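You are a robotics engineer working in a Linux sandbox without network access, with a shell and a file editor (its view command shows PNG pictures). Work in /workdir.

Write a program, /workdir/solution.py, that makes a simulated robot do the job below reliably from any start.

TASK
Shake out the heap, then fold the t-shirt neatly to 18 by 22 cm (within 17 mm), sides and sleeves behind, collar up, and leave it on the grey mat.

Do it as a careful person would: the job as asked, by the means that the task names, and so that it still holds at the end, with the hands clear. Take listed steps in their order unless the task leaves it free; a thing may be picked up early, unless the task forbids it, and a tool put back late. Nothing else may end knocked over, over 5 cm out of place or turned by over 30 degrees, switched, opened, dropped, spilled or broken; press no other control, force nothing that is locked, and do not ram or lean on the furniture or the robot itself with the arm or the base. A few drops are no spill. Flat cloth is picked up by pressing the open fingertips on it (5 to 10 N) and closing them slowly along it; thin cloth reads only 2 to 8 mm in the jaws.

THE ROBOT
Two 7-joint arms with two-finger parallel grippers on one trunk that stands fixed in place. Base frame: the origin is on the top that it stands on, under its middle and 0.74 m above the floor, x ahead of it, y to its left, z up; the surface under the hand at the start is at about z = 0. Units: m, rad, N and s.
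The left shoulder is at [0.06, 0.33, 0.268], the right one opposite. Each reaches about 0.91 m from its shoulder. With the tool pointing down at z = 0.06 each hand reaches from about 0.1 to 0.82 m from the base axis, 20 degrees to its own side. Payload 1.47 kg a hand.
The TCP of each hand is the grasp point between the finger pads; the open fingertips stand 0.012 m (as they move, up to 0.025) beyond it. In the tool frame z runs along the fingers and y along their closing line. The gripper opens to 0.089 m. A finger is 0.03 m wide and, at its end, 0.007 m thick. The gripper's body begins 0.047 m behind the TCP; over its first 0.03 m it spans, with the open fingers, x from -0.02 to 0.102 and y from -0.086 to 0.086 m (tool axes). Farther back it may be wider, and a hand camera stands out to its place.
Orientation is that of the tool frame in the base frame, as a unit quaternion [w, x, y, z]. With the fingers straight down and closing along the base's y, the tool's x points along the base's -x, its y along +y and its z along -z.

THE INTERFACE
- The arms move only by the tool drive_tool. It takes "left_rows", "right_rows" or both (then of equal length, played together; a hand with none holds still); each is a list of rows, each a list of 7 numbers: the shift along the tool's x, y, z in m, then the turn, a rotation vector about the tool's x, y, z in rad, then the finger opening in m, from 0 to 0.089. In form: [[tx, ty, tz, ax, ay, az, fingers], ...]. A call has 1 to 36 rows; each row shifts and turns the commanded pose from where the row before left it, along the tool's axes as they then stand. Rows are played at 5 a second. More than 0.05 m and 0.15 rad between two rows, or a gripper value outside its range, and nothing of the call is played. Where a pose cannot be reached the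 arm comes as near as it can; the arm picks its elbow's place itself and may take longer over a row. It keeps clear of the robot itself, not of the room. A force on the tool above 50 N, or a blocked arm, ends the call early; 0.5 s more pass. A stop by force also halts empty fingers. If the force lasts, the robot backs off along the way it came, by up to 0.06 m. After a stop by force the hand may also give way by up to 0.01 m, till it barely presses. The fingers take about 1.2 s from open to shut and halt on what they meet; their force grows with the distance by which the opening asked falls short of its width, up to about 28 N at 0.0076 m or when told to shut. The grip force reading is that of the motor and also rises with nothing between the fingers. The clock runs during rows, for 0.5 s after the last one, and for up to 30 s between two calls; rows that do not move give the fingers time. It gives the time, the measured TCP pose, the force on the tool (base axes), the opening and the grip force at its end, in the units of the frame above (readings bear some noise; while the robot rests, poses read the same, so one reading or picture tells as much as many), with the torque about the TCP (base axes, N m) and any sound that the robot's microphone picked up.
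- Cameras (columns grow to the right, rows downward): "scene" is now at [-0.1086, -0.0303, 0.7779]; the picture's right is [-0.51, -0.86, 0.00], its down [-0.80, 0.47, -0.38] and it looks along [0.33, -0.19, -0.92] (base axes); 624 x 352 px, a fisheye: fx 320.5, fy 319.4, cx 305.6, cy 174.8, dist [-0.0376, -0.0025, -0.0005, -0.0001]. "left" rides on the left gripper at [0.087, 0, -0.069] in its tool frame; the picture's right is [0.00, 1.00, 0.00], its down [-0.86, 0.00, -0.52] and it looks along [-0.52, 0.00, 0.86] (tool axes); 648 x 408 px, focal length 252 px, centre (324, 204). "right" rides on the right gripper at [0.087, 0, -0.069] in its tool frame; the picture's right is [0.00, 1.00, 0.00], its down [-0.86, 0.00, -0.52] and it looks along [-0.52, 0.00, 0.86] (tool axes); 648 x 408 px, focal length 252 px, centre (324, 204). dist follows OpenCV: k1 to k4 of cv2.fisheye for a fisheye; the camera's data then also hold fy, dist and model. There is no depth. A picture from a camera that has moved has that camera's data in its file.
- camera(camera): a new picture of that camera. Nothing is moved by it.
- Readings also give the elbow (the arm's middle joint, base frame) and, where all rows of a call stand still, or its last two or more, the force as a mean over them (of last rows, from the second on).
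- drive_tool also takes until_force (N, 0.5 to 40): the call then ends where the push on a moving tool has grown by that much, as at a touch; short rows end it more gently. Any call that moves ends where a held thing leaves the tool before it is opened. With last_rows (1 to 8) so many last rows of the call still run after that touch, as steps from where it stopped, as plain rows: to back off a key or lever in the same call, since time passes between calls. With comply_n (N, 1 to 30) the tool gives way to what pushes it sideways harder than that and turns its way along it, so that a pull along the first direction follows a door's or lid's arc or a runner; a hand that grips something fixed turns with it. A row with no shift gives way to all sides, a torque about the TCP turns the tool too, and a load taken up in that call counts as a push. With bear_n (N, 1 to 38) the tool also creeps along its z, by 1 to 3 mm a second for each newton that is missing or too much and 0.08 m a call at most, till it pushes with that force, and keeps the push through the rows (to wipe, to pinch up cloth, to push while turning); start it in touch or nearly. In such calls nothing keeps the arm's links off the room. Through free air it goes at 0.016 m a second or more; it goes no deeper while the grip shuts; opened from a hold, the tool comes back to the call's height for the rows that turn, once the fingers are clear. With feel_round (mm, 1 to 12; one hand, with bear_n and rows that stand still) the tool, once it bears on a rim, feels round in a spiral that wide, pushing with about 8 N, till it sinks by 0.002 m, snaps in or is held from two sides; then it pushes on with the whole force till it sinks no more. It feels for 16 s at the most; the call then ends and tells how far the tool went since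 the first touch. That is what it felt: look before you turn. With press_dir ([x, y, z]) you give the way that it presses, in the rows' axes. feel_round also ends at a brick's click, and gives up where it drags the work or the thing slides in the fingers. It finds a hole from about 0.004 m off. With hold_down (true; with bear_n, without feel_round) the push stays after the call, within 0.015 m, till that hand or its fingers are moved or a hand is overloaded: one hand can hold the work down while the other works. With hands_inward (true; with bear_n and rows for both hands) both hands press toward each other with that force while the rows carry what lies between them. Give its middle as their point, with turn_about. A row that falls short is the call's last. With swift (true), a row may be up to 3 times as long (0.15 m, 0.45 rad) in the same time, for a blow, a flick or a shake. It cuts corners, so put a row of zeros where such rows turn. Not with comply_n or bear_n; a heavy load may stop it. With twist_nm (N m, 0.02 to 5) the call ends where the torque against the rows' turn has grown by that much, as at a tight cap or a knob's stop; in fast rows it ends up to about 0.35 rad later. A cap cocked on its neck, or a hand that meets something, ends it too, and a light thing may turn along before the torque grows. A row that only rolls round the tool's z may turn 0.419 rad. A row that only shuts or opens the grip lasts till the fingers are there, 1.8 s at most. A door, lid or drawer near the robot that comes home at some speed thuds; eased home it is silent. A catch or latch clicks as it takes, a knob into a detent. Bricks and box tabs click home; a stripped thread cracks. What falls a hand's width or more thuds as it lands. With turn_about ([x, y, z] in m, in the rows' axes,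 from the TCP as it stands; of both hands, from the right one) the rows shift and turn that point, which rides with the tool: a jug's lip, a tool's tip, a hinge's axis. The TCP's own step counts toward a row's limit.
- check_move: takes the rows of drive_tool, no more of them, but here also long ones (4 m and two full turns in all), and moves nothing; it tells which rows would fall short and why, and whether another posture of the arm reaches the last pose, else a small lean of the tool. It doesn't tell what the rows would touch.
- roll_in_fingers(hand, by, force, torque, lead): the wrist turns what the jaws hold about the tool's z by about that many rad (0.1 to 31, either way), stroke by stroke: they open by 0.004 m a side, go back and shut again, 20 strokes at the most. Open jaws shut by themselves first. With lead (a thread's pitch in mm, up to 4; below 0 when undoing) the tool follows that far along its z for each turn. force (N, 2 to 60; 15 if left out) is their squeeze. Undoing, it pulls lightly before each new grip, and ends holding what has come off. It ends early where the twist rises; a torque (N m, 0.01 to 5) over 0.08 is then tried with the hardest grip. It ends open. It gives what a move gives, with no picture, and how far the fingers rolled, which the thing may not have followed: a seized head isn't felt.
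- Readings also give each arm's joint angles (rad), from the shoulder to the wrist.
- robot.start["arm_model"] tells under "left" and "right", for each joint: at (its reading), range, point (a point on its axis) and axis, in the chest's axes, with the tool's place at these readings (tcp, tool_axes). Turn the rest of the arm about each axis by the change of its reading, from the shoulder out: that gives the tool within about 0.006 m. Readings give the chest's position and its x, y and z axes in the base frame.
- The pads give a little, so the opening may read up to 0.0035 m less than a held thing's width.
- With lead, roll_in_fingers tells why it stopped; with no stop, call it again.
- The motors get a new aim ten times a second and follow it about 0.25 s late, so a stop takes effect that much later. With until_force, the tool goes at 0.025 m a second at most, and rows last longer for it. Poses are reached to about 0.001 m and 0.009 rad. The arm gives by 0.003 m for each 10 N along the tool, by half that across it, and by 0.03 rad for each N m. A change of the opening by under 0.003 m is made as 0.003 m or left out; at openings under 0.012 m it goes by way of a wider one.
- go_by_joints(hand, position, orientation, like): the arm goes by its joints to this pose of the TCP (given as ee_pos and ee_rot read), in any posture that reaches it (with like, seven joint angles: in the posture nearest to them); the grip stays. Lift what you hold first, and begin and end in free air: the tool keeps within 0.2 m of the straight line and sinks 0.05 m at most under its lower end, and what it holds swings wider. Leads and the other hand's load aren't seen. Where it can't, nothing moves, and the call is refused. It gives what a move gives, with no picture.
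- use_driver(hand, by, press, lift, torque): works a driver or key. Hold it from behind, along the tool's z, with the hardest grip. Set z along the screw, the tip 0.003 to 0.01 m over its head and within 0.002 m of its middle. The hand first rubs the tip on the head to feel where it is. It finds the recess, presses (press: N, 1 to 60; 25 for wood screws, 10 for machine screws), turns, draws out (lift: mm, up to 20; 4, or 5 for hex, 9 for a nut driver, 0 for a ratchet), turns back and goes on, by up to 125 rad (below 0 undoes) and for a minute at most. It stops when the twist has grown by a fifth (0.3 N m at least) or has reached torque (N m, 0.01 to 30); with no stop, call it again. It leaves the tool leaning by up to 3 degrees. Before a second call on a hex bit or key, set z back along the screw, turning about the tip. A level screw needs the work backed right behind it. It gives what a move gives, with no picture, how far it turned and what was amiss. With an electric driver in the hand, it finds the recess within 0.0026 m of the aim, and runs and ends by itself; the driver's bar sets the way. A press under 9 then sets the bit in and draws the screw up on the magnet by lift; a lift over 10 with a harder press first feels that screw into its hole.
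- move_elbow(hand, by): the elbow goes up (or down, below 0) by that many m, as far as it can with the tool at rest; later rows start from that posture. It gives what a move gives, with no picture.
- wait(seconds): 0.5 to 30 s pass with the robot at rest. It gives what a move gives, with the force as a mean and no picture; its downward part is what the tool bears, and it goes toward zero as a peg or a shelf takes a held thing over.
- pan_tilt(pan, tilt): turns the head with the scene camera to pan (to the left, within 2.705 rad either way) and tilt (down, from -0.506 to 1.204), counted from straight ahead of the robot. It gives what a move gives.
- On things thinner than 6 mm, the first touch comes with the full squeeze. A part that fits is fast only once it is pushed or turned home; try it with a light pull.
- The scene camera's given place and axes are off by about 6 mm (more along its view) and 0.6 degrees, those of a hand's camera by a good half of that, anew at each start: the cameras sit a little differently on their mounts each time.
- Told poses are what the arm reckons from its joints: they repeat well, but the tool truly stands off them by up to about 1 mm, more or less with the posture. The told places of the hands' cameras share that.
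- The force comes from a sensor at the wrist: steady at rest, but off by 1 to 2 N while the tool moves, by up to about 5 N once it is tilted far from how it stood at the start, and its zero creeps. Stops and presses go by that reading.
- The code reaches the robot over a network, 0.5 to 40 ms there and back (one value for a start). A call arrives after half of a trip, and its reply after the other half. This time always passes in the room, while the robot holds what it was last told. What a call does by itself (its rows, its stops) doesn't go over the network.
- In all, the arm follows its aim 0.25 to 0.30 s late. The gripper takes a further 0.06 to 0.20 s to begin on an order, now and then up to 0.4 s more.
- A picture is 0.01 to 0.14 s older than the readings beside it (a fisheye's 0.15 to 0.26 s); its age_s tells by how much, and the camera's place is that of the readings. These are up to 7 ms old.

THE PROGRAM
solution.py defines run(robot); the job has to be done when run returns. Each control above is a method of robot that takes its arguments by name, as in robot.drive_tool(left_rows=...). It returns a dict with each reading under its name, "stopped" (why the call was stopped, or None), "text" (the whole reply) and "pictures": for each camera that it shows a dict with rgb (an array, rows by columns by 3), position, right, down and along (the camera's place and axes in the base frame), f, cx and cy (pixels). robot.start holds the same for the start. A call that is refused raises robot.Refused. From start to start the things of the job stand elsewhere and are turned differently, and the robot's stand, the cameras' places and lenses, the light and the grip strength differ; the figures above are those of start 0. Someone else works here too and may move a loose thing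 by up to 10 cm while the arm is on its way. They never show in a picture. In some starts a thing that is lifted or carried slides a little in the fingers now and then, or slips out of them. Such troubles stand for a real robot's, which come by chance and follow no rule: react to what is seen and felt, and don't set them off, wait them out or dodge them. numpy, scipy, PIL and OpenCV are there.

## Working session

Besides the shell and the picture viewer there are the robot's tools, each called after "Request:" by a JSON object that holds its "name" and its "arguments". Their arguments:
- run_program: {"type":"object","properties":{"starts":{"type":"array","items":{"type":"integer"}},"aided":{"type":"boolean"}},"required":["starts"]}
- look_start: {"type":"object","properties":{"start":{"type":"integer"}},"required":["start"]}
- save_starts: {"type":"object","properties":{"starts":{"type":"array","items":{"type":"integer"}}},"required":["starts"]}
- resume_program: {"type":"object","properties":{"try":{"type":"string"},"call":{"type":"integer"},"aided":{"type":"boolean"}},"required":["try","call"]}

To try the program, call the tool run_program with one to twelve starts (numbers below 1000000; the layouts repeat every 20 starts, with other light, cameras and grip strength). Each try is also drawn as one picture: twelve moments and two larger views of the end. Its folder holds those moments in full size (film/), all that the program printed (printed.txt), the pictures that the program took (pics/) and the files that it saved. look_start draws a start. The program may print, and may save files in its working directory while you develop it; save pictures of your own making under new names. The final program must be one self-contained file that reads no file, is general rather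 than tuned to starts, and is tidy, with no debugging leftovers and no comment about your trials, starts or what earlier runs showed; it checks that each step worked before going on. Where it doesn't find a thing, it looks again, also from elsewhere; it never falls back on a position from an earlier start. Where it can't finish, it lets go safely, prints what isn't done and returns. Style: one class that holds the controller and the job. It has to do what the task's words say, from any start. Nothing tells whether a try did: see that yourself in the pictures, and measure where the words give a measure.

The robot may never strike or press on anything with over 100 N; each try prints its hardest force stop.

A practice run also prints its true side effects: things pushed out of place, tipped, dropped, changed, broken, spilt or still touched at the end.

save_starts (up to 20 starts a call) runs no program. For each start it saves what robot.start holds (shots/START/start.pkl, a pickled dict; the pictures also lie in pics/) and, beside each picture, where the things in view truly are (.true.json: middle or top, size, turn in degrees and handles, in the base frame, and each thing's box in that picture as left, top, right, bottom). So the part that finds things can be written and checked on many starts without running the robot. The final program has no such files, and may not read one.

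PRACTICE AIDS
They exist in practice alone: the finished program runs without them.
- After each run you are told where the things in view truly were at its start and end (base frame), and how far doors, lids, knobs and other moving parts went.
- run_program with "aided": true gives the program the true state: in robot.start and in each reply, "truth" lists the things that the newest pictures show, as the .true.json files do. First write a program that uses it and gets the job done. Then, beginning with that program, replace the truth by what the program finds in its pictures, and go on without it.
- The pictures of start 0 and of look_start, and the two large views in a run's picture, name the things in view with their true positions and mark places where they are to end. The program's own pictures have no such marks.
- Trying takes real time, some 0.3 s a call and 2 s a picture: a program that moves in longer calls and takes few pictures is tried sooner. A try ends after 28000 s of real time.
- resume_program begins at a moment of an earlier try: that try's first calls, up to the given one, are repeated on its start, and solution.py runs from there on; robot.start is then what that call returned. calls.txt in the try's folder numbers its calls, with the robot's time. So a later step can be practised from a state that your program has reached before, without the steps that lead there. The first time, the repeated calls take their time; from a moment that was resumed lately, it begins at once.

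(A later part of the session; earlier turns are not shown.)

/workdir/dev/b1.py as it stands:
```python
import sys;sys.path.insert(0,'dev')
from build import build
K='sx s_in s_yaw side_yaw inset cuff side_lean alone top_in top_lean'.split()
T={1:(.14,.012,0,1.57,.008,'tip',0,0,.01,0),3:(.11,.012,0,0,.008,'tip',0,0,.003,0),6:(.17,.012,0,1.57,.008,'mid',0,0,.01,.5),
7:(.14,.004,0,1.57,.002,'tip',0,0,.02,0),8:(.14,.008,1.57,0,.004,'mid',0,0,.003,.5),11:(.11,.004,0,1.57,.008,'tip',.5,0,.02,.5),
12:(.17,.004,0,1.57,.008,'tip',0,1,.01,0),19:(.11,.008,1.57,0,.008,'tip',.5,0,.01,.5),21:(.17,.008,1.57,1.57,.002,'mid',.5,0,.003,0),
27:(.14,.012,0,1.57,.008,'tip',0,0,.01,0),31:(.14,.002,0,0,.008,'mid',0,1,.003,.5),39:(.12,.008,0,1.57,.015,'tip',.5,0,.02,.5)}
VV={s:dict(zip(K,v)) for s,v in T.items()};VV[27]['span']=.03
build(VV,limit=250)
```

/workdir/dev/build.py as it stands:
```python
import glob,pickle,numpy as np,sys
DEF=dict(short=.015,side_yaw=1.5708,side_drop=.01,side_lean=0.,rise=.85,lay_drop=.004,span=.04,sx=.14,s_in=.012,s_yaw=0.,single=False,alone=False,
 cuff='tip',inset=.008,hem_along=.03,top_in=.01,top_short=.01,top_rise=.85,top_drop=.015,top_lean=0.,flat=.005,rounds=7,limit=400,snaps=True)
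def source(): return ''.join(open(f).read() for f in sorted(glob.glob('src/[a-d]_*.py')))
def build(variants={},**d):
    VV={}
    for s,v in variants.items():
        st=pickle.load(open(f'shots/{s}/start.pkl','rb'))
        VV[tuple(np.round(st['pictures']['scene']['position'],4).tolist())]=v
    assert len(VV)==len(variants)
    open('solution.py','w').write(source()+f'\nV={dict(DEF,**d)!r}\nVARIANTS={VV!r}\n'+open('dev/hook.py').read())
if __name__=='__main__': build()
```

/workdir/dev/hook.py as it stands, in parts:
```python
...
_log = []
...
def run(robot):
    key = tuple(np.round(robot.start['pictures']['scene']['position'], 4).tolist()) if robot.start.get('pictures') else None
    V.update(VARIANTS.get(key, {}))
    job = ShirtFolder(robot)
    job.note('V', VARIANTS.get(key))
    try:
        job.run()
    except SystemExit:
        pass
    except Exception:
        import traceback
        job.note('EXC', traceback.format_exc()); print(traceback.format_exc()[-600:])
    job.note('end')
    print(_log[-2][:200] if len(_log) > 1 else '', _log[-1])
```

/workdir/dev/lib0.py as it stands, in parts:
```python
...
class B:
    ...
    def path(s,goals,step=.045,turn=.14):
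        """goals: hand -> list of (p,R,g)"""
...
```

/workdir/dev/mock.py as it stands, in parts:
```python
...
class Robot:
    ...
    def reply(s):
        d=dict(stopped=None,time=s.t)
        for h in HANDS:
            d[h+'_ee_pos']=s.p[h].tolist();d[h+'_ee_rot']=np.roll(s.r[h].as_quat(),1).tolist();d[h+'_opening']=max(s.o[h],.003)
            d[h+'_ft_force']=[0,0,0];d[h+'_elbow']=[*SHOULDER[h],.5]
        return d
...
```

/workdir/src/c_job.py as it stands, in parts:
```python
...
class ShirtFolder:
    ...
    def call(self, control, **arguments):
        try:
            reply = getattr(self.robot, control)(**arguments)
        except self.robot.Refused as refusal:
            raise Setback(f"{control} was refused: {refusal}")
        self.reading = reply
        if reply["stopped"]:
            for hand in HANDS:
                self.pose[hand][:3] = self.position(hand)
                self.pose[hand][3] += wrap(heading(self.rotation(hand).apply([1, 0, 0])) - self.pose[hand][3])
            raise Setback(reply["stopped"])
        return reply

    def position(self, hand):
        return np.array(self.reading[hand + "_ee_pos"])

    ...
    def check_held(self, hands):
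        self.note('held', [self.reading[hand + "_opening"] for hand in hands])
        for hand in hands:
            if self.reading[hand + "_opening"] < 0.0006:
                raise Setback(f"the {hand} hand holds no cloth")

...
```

Request:
{"name": "run_program", "arguments": {"starts": [1,3,6,7,8,11,12,19,21,27,31,39], "aided": true}}

```text
start 1: the program crashed; ended at 9 s after 4 calls; force stops 0; side effects: none; picture: runs/010_start1/film.png
truly, at the start (base frame, m): grey mat top [0.195, 0.02, 0.0], turned -90.0 degrees; yellow t-shirt middle [0.336, -0.485, 0.032], its own corners (two of the hem, then the upper outer ends) [[0.345, -0.406, 0.001], [0.339, -0.479, 0.001], [0.228, -0.513, 0.001], [0.421, -0.446, 0.001]], the middle of its top edge [0.295, -0.563, 0.005], 20% lying open
truly, at the end (base frame, m): grey mat top [0.195, 0.02, 0.0], turned -90.0 degrees; yellow t-shirt middle [0.336, -0.485, 0.032], its own corners (two of the hem, then the upper outer ends) [[0.345, -0.406, 0.001], [0.339, -0.479, 0.001], [0.228, -0.513, 0.001], [0.421, -0.446, 0.001]], the middle of its top edge [0.295, -0.563, 0.005], 20% lying open; tea towel middle [0.296, 0.433, 0.017], its own corners [[0.334, 0.561, 0.001], [0.306, 0.468, 0.001], [0.186, 0.341, 0.001], [0.399, 0.377, 0.001]], 30% lying open
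Traceback (most recent call last):
  File "solution.py", line 1021, in run
    job.run()
    ~~~~~~~^^
  File "solution.py", line 968, in run
    self.get_ready()
    ~~~~~~~~~~~~~~^^
  File "solution.py", line 939, in get_ready
    views = self.survey()
  File "solution.py", line 565, in survey
    self.call("pan_tilt", pan=pan, tilt=1.0)
    ~~~~~~~~~^^^^^^^^^^^^^^^^^^^^^^^^^^^^^^^
  File "solution.py", line 1005, in _call2
    if self.reading['time'] > V['limit']:
       ~~~~~~~~~~~~^^^^^^^^
KeyError: 'time'

During handling of the above exception, another exception occurred:

Traceback (most recent call last):
  File "solution.py", line 1026, in run
    job.note('EXC', traceback.format_exc()); print(traceback.format_exc()[-600:])
    ~~~~~~~~^^^^^^^^^^^^^^^^^^^^^^^^^^^^^^^
  File "solution.py", line 992, in _note
    line = 't%.1f r%.0f p%d ' % (self.reading['time'], _time.time() - _t0, self.pics) + ' '.join(
                                 ~~~~~~~~~~~~^^^^^^^^
KeyError: 'time'

start 3: the program crashed; ended at 9 s after 4 calls; force stops 0; side effects: none; picture: runs/010_start3/film.png
truly, at the start (base frame, m): grey mat top [0.145, -0.13, 0.0], turned -90.0 degrees; yellow t-shirt middle [0.197, -0.62, 0.032], its own corners (two of the hem, then the upper outer ends) [[0.181, -0.542, 0.001], [0.198, -0.613, 0.001], [0.103, -0.68, 0.001], [0.265, -0.556, 0.001]], the middle of its top edge [0.183, -0.706, 0.005], 21% lying open
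truly, at the end (base frame, m): grey mat top [0.145, -0.13, 0.0], turned -90.0 degrees; yellow t-shirt middle [0.197, -0.62, 0.032], its own corners (two of the hem, then the upper outer ends) [[0.181, -0.542, 0.001], [0.198, -0.613, 0.001], [0.103, -0.68, 0.001], [0.265, -0.556, 0.001]], the middle of its top edge [0.183, -0.706, 0.005], 21% lying open; tea towel middle [0.245, 0.283, 0.017], its own corners [[0.284, 0.411, 0.001], [0.256, 0.318, 0.001], [0.136, 0.191, 0.001], [0.349, 0.227, 0.001]], 30% lying open
Traceback (most recent call last):
  File "solution.py", line 1021, in run
    job.run()
    ~~~~~~~^^
  File "solution.py", line 968, in run
    self.get_ready()
    ~~~~~~~~~~~~~~^^
  File "solution.py", line 939, in get_ready
    views = self.survey()
  File "solution.py", line 565, in survey
    self.call("pan_tilt", pan=pan, tilt=1.0)
    ~~~~~~~~~^^^^^^^^^^^^^^^^^^^^^^^^^^^^^^^
  File "solution.py", line 1005, in _call2
    if self.reading['time'] > V['limit']:
       ~~~~~~~~~~~~^^^^^^^^
KeyError: 'time'

During handling of the above exception, another exception occurred:

Traceback (most recent call last):
  File "solution.py", line 1026, in run
    job.note('EXC', traceback.format_exc()); print(traceback.format_exc()[-600:])
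    ~~~~~~~~^^^^^^^^^^^^^^^^^^^^^^^^^^^^^^^
  File "solution.py", line 992, in _note
    line = 't%.1f r%.0f p%d ' % (self.reading['time'], _time.time() - _t0, self.pics) + ' '.join(
                                 ~~~~~~~~~~~~^^^^^^^^
KeyError: 'time'

start 6: the program crashed; ended at 9 s after 4 calls; force stops 0; side effects: none; picture: runs/010_start6/film.png
truly, at the start (base frame, m): grey mat top [0.195, -0.08, 0.0], turned -90.0 degrees; yellow t-shirt middle [0.308, -0.606, 0.032], its own corners (two of the hem, then the upper outer ends) [[0.29, -0.528, 0.001], [0.309, -0.599, 0.001], [0.216, -0.668, 0.001], [0.375, -0.54, 0.001]], the middle of its top edge [0.296, -0.692, 0.005], 20% lying open
truly, at the end (base frame, m): grey mat top [0.195, -0.08, 0.0], turned -90.0 degrees; yellow t-shirt middle [0.308, -0.606, 0.032], its own corners (two of the hem, then the upper outer ends) [[0.29, -0.528, 0.001], [0.309, -0.599, 0.001], [0.216, -0.668, 0.001], [0.375, -0.54, 0.001]], the middle of its top edge [0.296, -0.692, 0.005], 20% lying open; tea towel middle [0.296, 0.333, 0.017], its own corners [[0.334, 0.461, 0.001], [0.306, 0.368, 0.001], [0.186, 0.241, 0.001], [0.399, 0.277, 0.001]], 30% lying open
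Traceback (most recent call last):
  File "solution.py", line 1021, in run
    job.run()
    ~~~~~~~^^
  File "solution.py", line 968, in run
    self.get_ready()
    ~~~~~~~~~~~~~~^^
  File "solution.py", line 939, in get_ready
    views = self.survey()
  File "solution.py", line 565, in survey
    self.call("pan_tilt", pan=pan, tilt=1.0)
    ~~~~~~~~~^^^^^^^^^^^^^^^^^^^^^^^^^^^^^^^
  File "solution.py", line 1005, in _call2
    if self.reading['time'] > V['limit']:
       ~~~~~~~~~~~~^^^^^^^^
KeyError: 'time'

During handling of the above exception, another exception occurred:

Traceback (most recent call last):
  File "solution.py", line 1026, in run
    job.note('EXC', traceback.format_exc()); print(traceback.format_exc()[-600:])
    ~~~~~~~~^^^^^^^^^^^^^^^^^^^^^^^^^^^^^^^
  File "solution.py", line 992, in _note
    line = 't%.1f r%.0f p%d ' % (self.reading['time'], _time.time() - _t0, self.pics) + ' '.join(
                                 ~~~~~~~~~~~~^^^^^^^^
KeyError: 'time'

start 7: the program crashed; ended at 9 s after 4 calls; force stops 0; side effects: none; picture: runs/010_start7/film.png
truly, at the start (base frame, m): grey mat top [0.195, 0.02, 0.0], turned -90.0 degrees; yellow t-shirt middle [0.333, -0.463, 0.032], its own corners (two of the hem, then the upper outer ends) [[0.347, -0.384, 0.001], [0.337, -0.457, 0.001], [0.224, -0.485, 0.001], [0.42, -0.429, 0.001]], the middle of its top edge [0.289, -0.538, 0.005], 21% lying open
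truly, at the end (base frame, m): grey mat top [0.195, 0.02, 0.0], turned -90.0 degrees; yellow t-shirt middle [0.333, -0.463, 0.032], its own corners (two of the hem, then the upper outer ends) [[0.347, -0.384, 0.001], [0.337, -0.457, 0.001], [0.224, -0.485, 0.001], [0.42, -0.429, 0.001]], the middle of its top edge [0.289, -0.538, 0.005], 21% lying open; tea towel middle [0.296, 0.433, 0.017], its own corners [[0.334, 0.561, 0.001], [0.306, 0.468, 0.001], [0.186, 0.341, 0.001], [0.399, 0.377, 0.001]], 30% lying open
Traceback (most recent call last):
  File "solution.py", line 1021, in run
    job.run()
    ~~~~~~~^^
  File "solution.py", line 968, in run
    self.get_ready()
    ~~~~~~~~~~~~~~^^
  File "solution.py", line 939, in get_ready
    views = self.survey()
  File "solution.py", line 565, in survey
    self.call("pan_tilt", pan=pan, tilt=1.0)
    ~~~~~~~~~^^^^^^^^^^^^^^^^^^^^^^^^^^^^^^^
  File "solution.py", line 1005, in _call2
    if self.reading['time'] > V['limit']:
       ~~~~~~~~~~~~^^^^^^^^
KeyError: 'time'

During handling of the above exception, another exception occurred:

Traceback (most recent call last):
  File "solution.py", line 1026, in run
    job.note('EXC', traceback.format_exc()); print(traceback.format_exc()[-600:])
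    ~~~~~~~~^^^^^^^^^^^^^^^^^^^^^^^^^^^^^^^
  File "solution.py", line 992, in _note
    line = 't%.1f r%.0f p%d ' % (self.reading['time'], _time.time() - _t0, self.pics) + ' '.join(
                                 ~~~~~~~~~~~~^^^^^^^^
KeyError: 'time'

start 8: the program crashed; ended at 9 s after 4 calls; force stops 0; side effects: none; picture: runs/010_start8/film.png
truly, at the start (base frame, m): grey mat top [0.195, 0.02, 0.0], turned -90.0 degrees; yellow t-shirt middle [0.24, -0.442, 0.032], its own corners (two of the hem, then the upper outer ends) [[0.223, -0.364, 0.001], [0.241, -0.435, 0.001], [0.147, -0.502, 0.001], [0.308, -0.377, 0.001]], the middle of its top edge [0.227, -0.528, 0.005], 20% lying open
truly, at the end (base frame, m): grey mat top [0.195, 0.02, 0.0], turned -90.0 degrees; yellow t-shirt middle [0.24, -0.442, 0.032], its own corners (two of the hem, then the upper outer ends) [[0.223, -0.364, 0.001], [0.241, -0.435, 0.001], [0.147, -0.502, 0.001], [0.308, -0.377, 0.001]], the middle of its top edge [0.227, -0.528, 0.005], 20% lying open; tea towel middle [0.295, 0.433, 0.017], its own corners [[0.334, 0.561, 0.001], [0.306, 0.468, 0.001], [0.186, 0.341, 0.001], [0.399, 0.377, 0.001]], 30% lying open
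Traceback (most recent call last):
  File "solution.py", line 1021, in run
    job.run()
    ~~~~~~~^^
  File "solution.py", line 968, in run
    self.get_ready()
    ~~~~~~~~~~~~~~^^
  File "solution.py", line 939, in get_ready
    views = self.survey()
  File "solution.py", line 565, in survey
    self.call("pan_tilt", pan=pan, tilt=1.0)
    ~~~~~~~~~^^^^^^^^^^^^^^^^^^^^^^^^^^^^^^^
  File "solution.py", line 1005, in _call2
    if self.reading['time'] > V['limit']:
       ~~~~~~~~~~~~^^^^^^^^
KeyError: 'time'

During handling of the above exception, another exception occurred:

Traceback (most recent call last):
  File "solution.py", line 1026, in run
    job.note('EXC', traceback.format_exc()); print(traceback.format_exc()[-600:])
    ~~~~~~~~^^^^^^^^^^^^^^^^^^^^^^^^^^^^^^^
  File "solution.py", line 992, in _note
    line = 't%.1f r%.0f p%d ' % (self.reading['time'], _time.time() - _t0, self.pics) + ' '.join(
                                 ~~~~~~~~~~~~^^^^^^^^
KeyError: 'time'

start 11: the program crashed; ended at 9 s after 4 calls; force stops 0; side effects: none; picture: runs/010_start11/film.png
truly, at the start (base frame, m): grey mat top [0.195, 0.12, 0.0], turned -90.0 degrees; yellow t-shirt middle [0.312, -0.377, 0.032], its own corners (two of the hem, then the upper outer ends) [[0.32, -0.298, 0.001], [0.315, -0.371, 0.001], [0.205, -0.407, 0.001], [0.396, -0.336, 0.001]], the middle of its top edge [0.273, -0.455, 0.005], 21% lying open
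truly, at the end (base frame, m): grey mat top [0.195, 0.12, 0.0], turned -90.0 degrees; yellow t-shirt middle [0.312, -0.377, 0.032], its own corners (two of the hem, then the upper outer ends) [[0.32, -0.298, 0.001], [0.315, -0.371, 0.001], [0.205, -0.407, 0.001], [0.396, -0.336, 0.001]], the middle of its top edge [0.273, -0.455, 0.005], 21% lying open; tea towel middle [0.295, 0.533, 0.017], its own corners [[0.334, 0.661, 0.001], [0.306, 0.568, 0.001], [0.186, 0.441, 0.001], [0.399, 0.477, 0.001]], 30% lying open
Traceback (most recent call last):
  File "solution.py", line 1021, in run
    job.run()
    ~~~~~~~^^
  File "solution.py", line 968, in run
    self.get_ready()
    ~~~~~~~~~~~~~~^^
  File "solution.py", line 939, in get_ready
    views = self.survey()
  File "solution.py", line 565, in survey
    self.call("pan_tilt", pan=pan, tilt=1.0)
    ~~~~~~~~~^^^^^^^^^^^^^^^^^^^^^^^^^^^^^^^
  File "solution.py", line 1005, in _call2
    if self.reading['time'] > V['limit']:
       ~~~~~~~~~~~~^^^^^^^^
KeyError: 'time'

During handling of the above exception, another exception occurred:

Traceback (most recent call last):
  File "solution.py", line 1026, in run
    job.note('EXC', traceback.format_exc()); print(traceback.format_exc()[-600:])
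    ~~~~~~~~^^^^^^^^^^^^^^^^^^^^^^^^^^^^^^^
  File "solution.py", line 992, in _note
    line = 't%.1f r%.0f p%d ' % (self.reading['time'], _time.time() - _t0, self.pics) + ' '.join(
                                 ~~~~~~~~~~~~^^^^^^^^
KeyError: 'time'

start 12: the program crashed; ended at 9 s after 4 calls; force stops 0; side effects: none; picture: runs/010_start12/film.png
truly, at the start (base frame, m): grey mat top [0.195, 0.12, 0.0], turned -90.0 degrees; yellow t-shirt middle [0.339, -0.371, 0.032], its own corners (two of the hem, then the upper outer ends) [[0.337, -0.291, 0.001], [0.342, -0.364, 0.001], [0.237, -0.414, 0.001], [0.417, -0.319, 0.001]], the middle of its top edge [0.311, -0.453, 0.005], 20% lying open
truly, at the end (base frame, m): grey mat top [0.195, 0.12, 0.0], turned -90.0 degrees; yellow t-shirt middle [0.339, -0.371, 0.032], its own corners (two of the hem, then the upper outer ends) [[0.337, -0.291, 0.001], [0.342, -0.364, 0.001], [0.237, -0.414, 0.001], [0.417, -0.319, 0.001]], the middle of its top edge [0.311, -0.453, 0.005], 20% lying open; tea towel middle [0.296, 0.533, 0.017], its own corners [[0.334, 0.661, 0.001], [0.306, 0.568, 0.001], [0.186, 0.441, 0.001], [0.399, 0.477, 0.001]], 30% lying open
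Traceback (most recent call last):
  File "solution.py", line 1021, in run
    job.run()
    ~~~~~~~^^
  File "solution.py", line 968, in run
    self.get_ready()
    ~~~~~~~~~~~~~~^^
  File "solution.py", line 939, in get_ready
    views = self.survey()
  File "solution.py", line 565, in survey
    self.call("pan_tilt", pan=pan, tilt=1.0)
    ~~~~~~~~~^^^^^^^^^^^^^^^^^^^^^^^^^^^^^^^
  File "solution.py", line 1005, in _call2
    if self.reading['time'] > V['limit']:
       ~~~~~~~~~~~~^^^^^^^^
KeyError: 'time'

During handling of the above exception, another exception occurred:

Traceback (most recent call last):
  File "solution.py", line 1026, in run
    job.note('EXC', traceback.format_exc()); print(traceback.format_exc()[-600:])
    ~~~~~~~~^^^^^^^^^^^^^^^^^^^^^^^^^^^^^^^
  File "solution.py", line 992, in _note
    line = 't%.1f r%.0f p%d ' % (self.reading['time'], _time.time() - _t0, self.pics) + ' '.join(
                                 ~~~~~~~~~~~~^^^^^^^^
KeyError: 'time'

start 19: the program crashed; ended at 9 s after 4 calls; force stops 0; side effects: none; picture: runs/010_start19/film.png
truly, at the start (base frame, m): grey mat top [0.195, 0.02, 0.0], turned -90.0 degrees; yellow t-shirt middle [0.349, -0.516, 0.032], its own corners (two of the hem, then the upper outer ends) [[0.365, -0.438, 0.001], [0.353, -0.51, 0.001], [0.239, -0.535, 0.001], [0.437, -0.484, 0.001]], the middle of its top edge [0.303, -0.59, 0.005], 21% lying open
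truly, at the end (base frame, m): grey mat top [0.195, 0.02, 0.0], turned -90.0 degrees; yellow t-shirt middle [0.349, -0.516, 0.032], its own corners (two of the hem, then the upper outer ends) [[0.365, -0.438, 0.001], [0.353, -0.51, 0.001], [0.239, -0.535, 0.001], [0.437, -0.484, 0.001]], the middle of its top edge [0.303, -0.59, 0.005], 21% lying open; tea towel middle [0.296, 0.433, 0.017], its own corners [[0.334, 0.561, 0.001], [0.306, 0.468, 0.001], [0.186, 0.341, 0.001], [0.399, 0.377, 0.001]], 30% lying open
Traceback (most recent call last):
  File "solution.py", line 1021, in run
    job.run()
    ~~~~~~~^^
  File "solution.py", line 968, in run
    self.get_ready()
    ~~~~~~~~~~~~~~^^
  File "solution.py", line 939, in get_ready
    views = self.survey()
  File "solution.py", line 565, in survey
    self.call("pan_tilt", pan=pan, tilt=1.0)
    ~~~~~~~~~^^^^^^^^^^^^^^^^^^^^^^^^^^^^^^^
  File "solution.py", line 1005, in _call2
    if self.reading['time'] > V['limit']:
       ~~~~~~~~~~~~^^^^^^^^
KeyError: 'time'

During handling of the above exception, another exception occurred:

Traceback (most recent call last):
  File "solution.py", line 1026, in run
    job.note('EXC', traceback.format_exc()); print(traceback.format_exc()[-600:])
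    ~~~~~~~~^^^^^^^^^^^^^^^^^^^^^^^^^^^^^^^
  File "solution.py", line 992, in _note
    line = 't%.1f r%.0f p%d ' % (self.reading['time'], _time.time() - _t0, self.pics) + ' '.join(
                                 ~~~~~~~~~~~~^^^^^^^^
KeyError: 'time'

start 21: the program crashed; ended at 9 s after 4 calls; force stops 0; side effects: none; picture: runs/010_start21/film.png
truly, at the start (base frame, m): grey mat top [0.195, 0.02, 0.0], turned -90.0 degrees; yellow t-shirt middle [0.336, -0.485, 0.032], its own corners (two of the hem, then the upper outer ends) [[0.345, -0.406, 0.001], [0.339, -0.479, 0.001], [0.228, -0.513, 0.001], [0.421, -0.446, 0.001]], the middle of its top edge [0.296, -0.562, 0.005], 20% lying open
truly, at the end (base frame, m): grey mat top [0.195, 0.02, 0.0], turned -90.0 degrees; yellow t-shirt middle [0.336, -0.485, 0.032], its own corners (two of the hem, then the upper outer ends) [[0.345, -0.406, 0.001], [0.339, -0.479, 0.001], [0.228, -0.513, 0.001], [0.421, -0.446, 0.001]], the middle of its top edge [0.296, -0.562, 0.005], 20% lying open; tea towel middle [0.295, 0.433, 0.017], its own corners [[0.334, 0.561, 0.001], [0.306, 0.468, 0.001], [0.186, 0.341, 0.001], [0.399, 0.377, 0.001]], 30% lying open
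Traceback (most recent call last):
  File "solution.py", line 1021, in run
    job.run()
    ~~~~~~~^^
  File "solution.py", line 968, in run
    self.get_ready()
    ~~~~~~~~~~~~~~^^
  File "solution.py", line 939, in get_ready
    views = self.survey()
  File "solution.py", line 565, in survey
    self.call("pan_tilt", pan=pan, tilt=1.0)
    ~~~~~~~~~^^^^^^^^^^^^^^^^^^^^^^^^^^^^^^^
  File "solution.py", line 1005, in _call2
    if self.reading['time'] > V['limit']:
       ~~~~~~~~~~~~^^^^^^^^
KeyError: 'time'

During handling of the above exception, another exception occurred:

Traceback (most recent call last):
  File "solution.py", line 1026, in run
    job.note('EXC', traceback.format_exc()); print(traceback.format_exc()[-600:])
    ~~~~~~~~^^^^^^^^^^^^^^^^^^^^^^^^^^^^^^^
  File "solution.py", line 992, in _note
    line = 't%.1f r%.0f p%d ' % (self.reading['time'], _time.time() - _t0, self.pics) + ' '.join(
                                 ~~~~~~~~~~~~^^^^^^^^
KeyError: 'time'

start 27: the program crashed; ended at 9 s after 4 calls; force stops 0; side effects: none; picture: runs/010_start27/film.png
truly, at the start (base frame, m): grey mat top [0.195, 0.02, 0.0], turned -90.0 degrees; yellow t-shirt middle [0.333, -0.462, 0.032], its own corners (two of the hem, then the upper outer ends) [[0.347, -0.384, 0.001], [0.337, -0.457, 0.001], [0.224, -0.484, 0.001], [0.421, -0.428, 0.001]], the middle of its top edge [0.289, -0.538, 0.005], 21% lying open
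truly, at the end (base frame, m): grey mat top [0.195, 0.02, 0.0], turned -90.0 degrees; yellow t-shirt middle [0.333, -0.462, 0.032], its own corners (two of the hem, then the upper outer ends) [[0.347, -0.384, 0.001], [0.337, -0.457, 0.001], [0.224, -0.484, 0.001], [0.421, -0.428, 0.001]], the middle of its top edge [0.289, -0.538, 0.005], 21% lying open; tea towel middle [0.295, 0.433, 0.017], its own corners [[0.334, 0.561, 0.001], [0.306, 0.468, 0.001], [0.186, 0.341, 0.001], [0.399, 0.377, 0.001]], 30% lying open
Traceback (most recent call last):
  File "solution.py", line 1021, in run
    job.run()
    ~~~~~~~^^
  File "solution.py", line 968, in run
    self.get_ready()
    ~~~~~~~~~~~~~~^^
  File "solution.py", line 939, in get_ready
    views = self.survey()
  File "solution.py", line 565, in survey
    self.call("pan_tilt", pan=pan, tilt=1.0)
    ~~~~~~~~~^^^^^^^^^^^^^^^^^^^^^^^^^^^^^^^
  File "solution.py", line 1005, in _call2
    if self.reading['time'] > V['limit']:
       ~~~~~~~~~~~~^^^^^^^^
KeyError: 'time'

During handling of the above exception, another exception occurred:

Traceback (most recent call last):
  File "solution.py", line 1026, in run
    job.note('EXC', traceback.format_exc()); print(traceback.format_exc()[-600:])
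    ~~~~~~~~^^^^^^^^^^^^^^^^^^^^^^^^^^^^^^^
  File "solution.py", line 992, in _note
    line = 't%.1f r%.0f p%d ' % (self.reading['time'], _time.time() - _t0, self.pics) + ' '.join(
                                 ~~~~~~~~~~~~^^^^^^^^
KeyError: 'time'

start 31: the program crashed; ended at 8 s after 4 calls; force stops 0; side effects: none; picture: runs/010_start31/film.png
truly, at the start (base frame, m): grey mat top [0.195, 0.12, 0.0], turned -90.0 degrees; yellow t-shirt middle [0.312, -0.377, 0.032], its own corners (two of the hem, then the upper outer ends) [[0.32, -0.298, 0.001], [0.315, -0.371, 0.001], [0.205, -0.407, 0.001], [0.396, -0.336, 0.001]], the middle of its top edge [0.273, -0.455, 0.005], 21% lying open
truly, at the end (base frame, m): grey mat top [0.195, 0.12, 0.0], turned -90.0 degrees; yellow t-shirt middle [0.312, -0.377, 0.032], its own corners (two of the hem, then the upper outer ends) [[0.32, -0.298, 0.001], [0.315, -0.371, 0.001], [0.205, -0.407, 0.001], [0.396, -0.336, 0.001]], the middle of its top edge [0.273, -0.455, 0.005], 21% lying open; tea towel middle [0.295, 0.533, 0.017], its own corners [[0.334, 0.661, 0.001], [0.306, 0.568, 0.001], [0.186, 0.441, 0.001], [0.399, 0.477, 0.001]], 30% lying open
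Traceback (most recent call last):
  File "solution.py", line 1021, in run
    job.run()
    ~~~~~~~^^
  File "solution.py", line 968, in run
    self.get_ready()
    ~~~~~~~~~~~~~~^^
  File "solution.py", line 939, in get_ready
    views = self.survey()
  File "solution.py", line 565, in survey
    self.call("pan_tilt", pan=pan, tilt=1.0)
    ~~~~~~~~~^^^^^^^^^^^^^^^^^^^^^^^^^^^^^^^
  File "solution.py", line 1005, in _call2
    if self.reading['time'] > V['limit']:
       ~~~~~~~~~~~~^^^^^^^^
KeyError: 'time'

During handling of the above exception, another exception occurred:

Traceback (most recent call last):
  File "solution.py", line 1026, in run
    job.note('EXC', traceback.format_exc()); print(traceback.format_exc()[-600:])
    ~~~~~~~~^^^^^^^^^^^^^^^^^^^^^^^^^^^^^^^
  File "solution.py", line 992, in _note
    line = 't%.1f r%.0f p%d ' % (self.reading['time'], _time.time() - _t0, self.pics) + ' '.join(
                                 ~~~~~~~~~~~~^^^^^^^^
KeyError: 'time'

start 39: the program crashed; ended at 8 s after 4 calls; force stops 0; side effects: none; picture: runs/010_start39/film.png
truly, at the start (base frame, m): grey mat top [0.195, 0.02, 0.0], turned -90.0 degrees; yellow t-shirt middle [0.349, -0.516, 0.032], its own corners (two of the hem, then the upper outer ends) [[0.365, -0.438, 0.001], [0.353, -0.51, 0.001], [0.239, -0.535, 0.001], [0.437, -0.484, 0.001]], the middle of its top edge [0.303, -0.59, 0.005], 21% lying open
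truly, at the end (base frame, m): grey mat top [0.195, 0.02, 0.0], turned -90.0 degrees; yellow t-shirt middle [0.349, -0.516, 0.032], its own corners (two of the hem, then the upper outer ends) [[0.365, -0.438, 0.001], [0.353, -0.51, 0.001], [0.239, -0.535, 0.001], [0.437, -0.484, 0.001]], the middle of its top edge [0.303, -0.59, 0.005], 21% lying open; tea towel middle [0.296, 0.433, 0.017], its own corners [[0.334, 0.561, 0.001], [0.306, 0.468, 0.001], [0.186, 0.341, 0.001], [0.399, 0.377, 0.001]], 30% lying open
Traceback (most recent call last):
  File "solution.py", line 1021, in run
    job.run()
    ~~~~~~~^^
  File "solution.py", line 968, in run
    self.get_ready()
    ~~~~~~~~~~~~~~^^
  File "solution.py", line 939, in get_ready
    views = self.survey()
  File "solution.py", line 565, in survey
    self.call("pan_tilt", pan=pan, tilt=1.0)
    ~~~~~~~~~^^^^^^^^^^^^^^^^^^^^^^^^^^^^^^^
  File "solution.py", line 1005, in _call2
    if self.reading['time'] > V['limit']:
       ~~~~~~~~~~~~^^^^^^^^
KeyError: 'time'

During handling of the above exception, another exception occurred:

Traceback (most recent call last):
  File "solution.py", line 1026, in run
    job.note('EXC', traceback.format_exc()); print(traceback.format_exc()[-600:])
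    ~~~~~~~~^^^^^^^^^^^^^^^^^^^^^^^^^^^^^^^
  File "solution.py", line 992, in _note
    line = 't%.1f r%.0f p%d ' % (self.reading['time'], _time.time() - _t0, self.pics) + ' '.join(
                                 ~~~~~~~~~~~~^^^^^^^^
KeyError: 'time'
```

```bash
cd /workdir && python3 - <<'E'
p='src/c_job.py';s=open(p).read()
s=s.replace("""        self.reading = reply
        if reply["stopped"]:""","""        self.reading = {**self.reading, **reply}
        if reply.get("stopped"):""")
open(p,'w').write(s)
p='dev/hook.py';s=open(p).read()
s=s.replace("print(traceback.format_exc()[-600:])","print('EXC')").replace("print(_log[-2][:200] if len(_log) > 1 else '', _log[-1])","print(_log[-2][:80] if len(_log) > 1 else '', _log[-1])")
open(p,'w').write(s)
E
rm -rf runs/010*; python3 - <<'E'
import sys;sys.path.insert(0,'/workdir/dev')
import os;os.chdir('/workdir')
from build import build
build(limit=42)
E
```

```text
(no output)
```

Request:
{"name": "run_program", "arguments": {"starts": [3,4], "aided": true}}

```text
start 3: the program ran to its end; ended at 45 s after 21 calls; force stops 0; side effects: tee is still touched; picture: runs/011_start3/film.png
truly, at the start (base frame, m): grey mat top [0.145, -0.13, 0.0], turned -90.0 degrees; yellow t-shirt middle [0.197, -0.62, 0.032], its own corners (two of the hem, then the upper outer ends) [[0.181, -0.542, 0.001], [0.198, -0.613, 0.001], [0.103, -0.68, 0.001], [0.265, -0.556, 0.001]], the middle of its top edge [0.183, -0.706, 0.005], 21% lying open
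truly, at the end (base frame, m): grey mat top [0.145, -0.13, 0.0], turned -90.0 degrees; yellow t-shirt middle [0.259, -0.574, 0.172], its own corners (two of the hem, then the upper outer ends) [[0.185, -0.535, 0.002], [0.223, -0.613, 0.111], [0.251, -0.596, 0.42], [0.295, -0.6, 0.001]], the middle of its top edge [0.194, -0.589, 0.195], 12% lying open; tea towel middle [0.245, 0.283, 0.017], its own corners [[0.284, 0.411, 0.001], [0.256, 0.318, 0.001], [0.136, 0.191, 0.001], [0.349, 0.227, 0.001]], 30% lying open
t45.2 r195 p6 LIMIT t45.2 r195 p6 end

start 4: the program ran to its end; ended at 43 s after 25 calls; force stops 0; side effects: none; picture: runs/011_start4/film.png
truly, at the start (base frame, m): grey mat top [-0.011, -0.088, 0.0], turned 45.0 degrees; yellow t-shirt middle [0.323, 0.336, 0.032], its own corners (two of the hem, then the upper outer ends) [[0.264, 0.284, 0.001], [0.317, 0.334, 0.001], [0.422, 0.285, 0.001], [0.234, 0.364, 0.001]], the middle of its top edge [0.405, 0.367, 0.005], 21% lying open
truly, at the end (base frame, m): grey mat top [-0.011, -0.088, 0.0], turned 45.0 degrees; yellow t-shirt middle [0.271, 0.188, 0.014], its own corners (two of the hem, then the upper outer ends) [[0.293, 0.405, 0.002], [0.241, 0.247, 0.001], [0.186, -0.052, 0.007], [0.362, 0.353, 0.001]], the middle of its top edge [0.2, 0.158, 0.006], 34% lying open
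t43.0 r203 p6 LIMIT t43.0 r203 p6 end
```

```bash
cd /workdir; for r in $(ls -d runs/* | tail -2); do echo $r; cut -c1-420 $r/log.txt; done
```

```text
runs/011_start3
t0.0 r0 p0 V None
t16.8 r24 p4 map namespace(frame=array([0.18 , 0.   , 0.009]), low=array([-0.318, -0.306]), high=array([0.544, 0.238])) namespace(frame=array([0.18 , 0.   , 0.009]), low=array([-0.556, -0.326]), high=array([0.78 , 0.526])) namespace(frame=array([0.18 , 0.   , 0.009]), low=array([-0.556, -0.326]), high=array([1.28 , 0.526])) [ 0.277 -0.626]
t23.6 r32 p4 elbow right -0.0854 [-0.0509, -0.2531, 0.5331] [ 0.279 -0.628  0.48  -0.938  0.266 -0.363]
t23.6 r33 p5 look [ 0.184 -0.618] 0.0300 0 True TRUTH {'centre': [0.197, -0.62, 0.032], 'corners': [[0.174, -0.723, 0.002], [0.285, -0.537, 0.004], [0.234, -0.513, 0.004], [0.085, -0.682, 0.009]], 'top_z': 0.112, 'own_corners': [[0.181, -0.542, 0.001], [0.198, -0.613, 0.001], [0.103, -0.68, 0.001], [0.265, -0.556, 0.001]], 'lies_open': 0.21, 'neck': [0.183, -0.706, 0.005]}
t23.6 r33 p5 whole [ 0.514 -0.766  2.849] 0.0126 False
t23.6 r33 p5 yoke [ 0.514 -0.767  2.848] 0.0076
t23.6 r34 p5 tip {'right': array([ 0.096, -0.684,  0.028, -2.944, -0.   ,  0.   ])} [ 0.327 -0.276 -1.147] 0.0398
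t28.3 r40 p6 hover right [0.004 0.002] 0.0160 0.0564
t42.0 r169 p6 held [0.0039]
t45.2 r195 p6 LIMIT
t45.2 r195 p6 end
runs/011_start4
t0.0 r0 p0 V None
t17.0 r24 p4 map namespace(frame=array([0.18 , 0.   , 0.794]), low=array([-0.346, -0.622]), high=array([0.196, 0.234])) namespace(frame=array([0.18 , 0.   , 0.794]), low=array([-0.624, -0.858]), high=array([0.211, 0.466])) namespace(frame=array([0.18 , 0.   , 0.794]), low=array([-0.624, -0.858]), high=array([0.711, 0.966])) [0.325 0.351]
t20.7 r29 p5 look [0.332 0.343] 0.0279 0 True TRUTH {'centre': [0.323, 0.336, 0.032], 'corners': [[0.43, 0.359, 0.002], [0.208, 0.373, 0.004], [0.213, 0.315, 0.004], [0.433, 0.269, 0.009]], 'top_z': 0.112, 'own_corners': [[0.264, 0.284, 0.001], [0.317, 0.334, 0.001], [0.422, 0.285, 0.001], [0.234, 0.364, 0.001]], 'lies_open': 0.21, 'neck': [0.405, 0.367, 0.005]}
t20.7 r29 p5 whole [0.38  0.699 4.556] 0.0127 False
t20.7 r29 p5 yoke [0.38  0.699 4.556] 0.0078
t20.7 r29 p5 tip {'left': array([ 0.431,  0.288,  0.028, -0.939,  0.   , -0.   ])} [ 0.181 -0.057  1.177] 0.0395
t23.6 r33 p6 hover left [-0.006 -0.006] 0.0117 0.0725
t27.9 r68 p6 held [0.0032]
t33.9 r129 p6 held [0.0032]
t40.5 r187 p6 held [0.0032]
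t43.0 r203 p6 LIMIT
t43.0 r203 p6 end
```

```bash
cd /workdir && cut -c1-330 runs/011_start3/calls.txt | tail -10
```

```text
12 19.0 s drive_tool
13 20.7 s drive_tool
14 22.6 s drive_tool
15 23.6 s move_elbow
16 23.7 s camera
17 28.3 s drive_tool
18 28.3 s camera
19 29.5 s drive_tool
20 42.0 s drive_tool
21 45.2 s drive_tool
```

View /workdir/runs/011_start3/film.png

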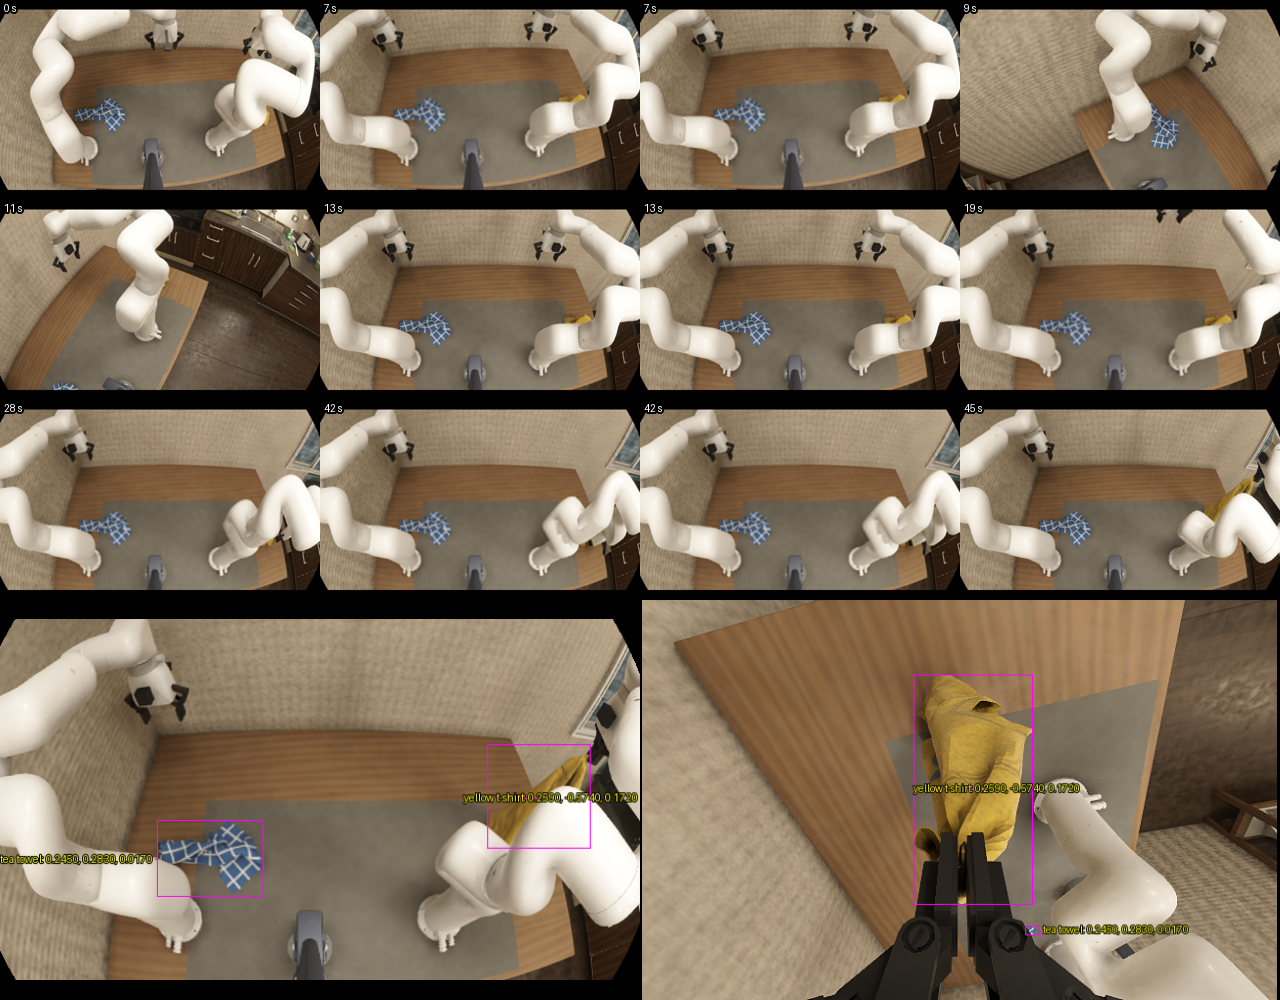

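```bash
cd /workdir && python3 - <<'E'
p='src/c_job.py';s=open(p).read()
s=s.replace("""self.note('held', [self.reading[hand + "_opening"] for hand in hands])""","""self.note('held', [(hand[0], self.reading[hand + "_opening"], self.position(hand), self.reading[hand + "_ft_force"]) for hand in hands])""")
open(p,'w').write(s)
E
python3 dev/b1.py
```

```text
(no output)
```

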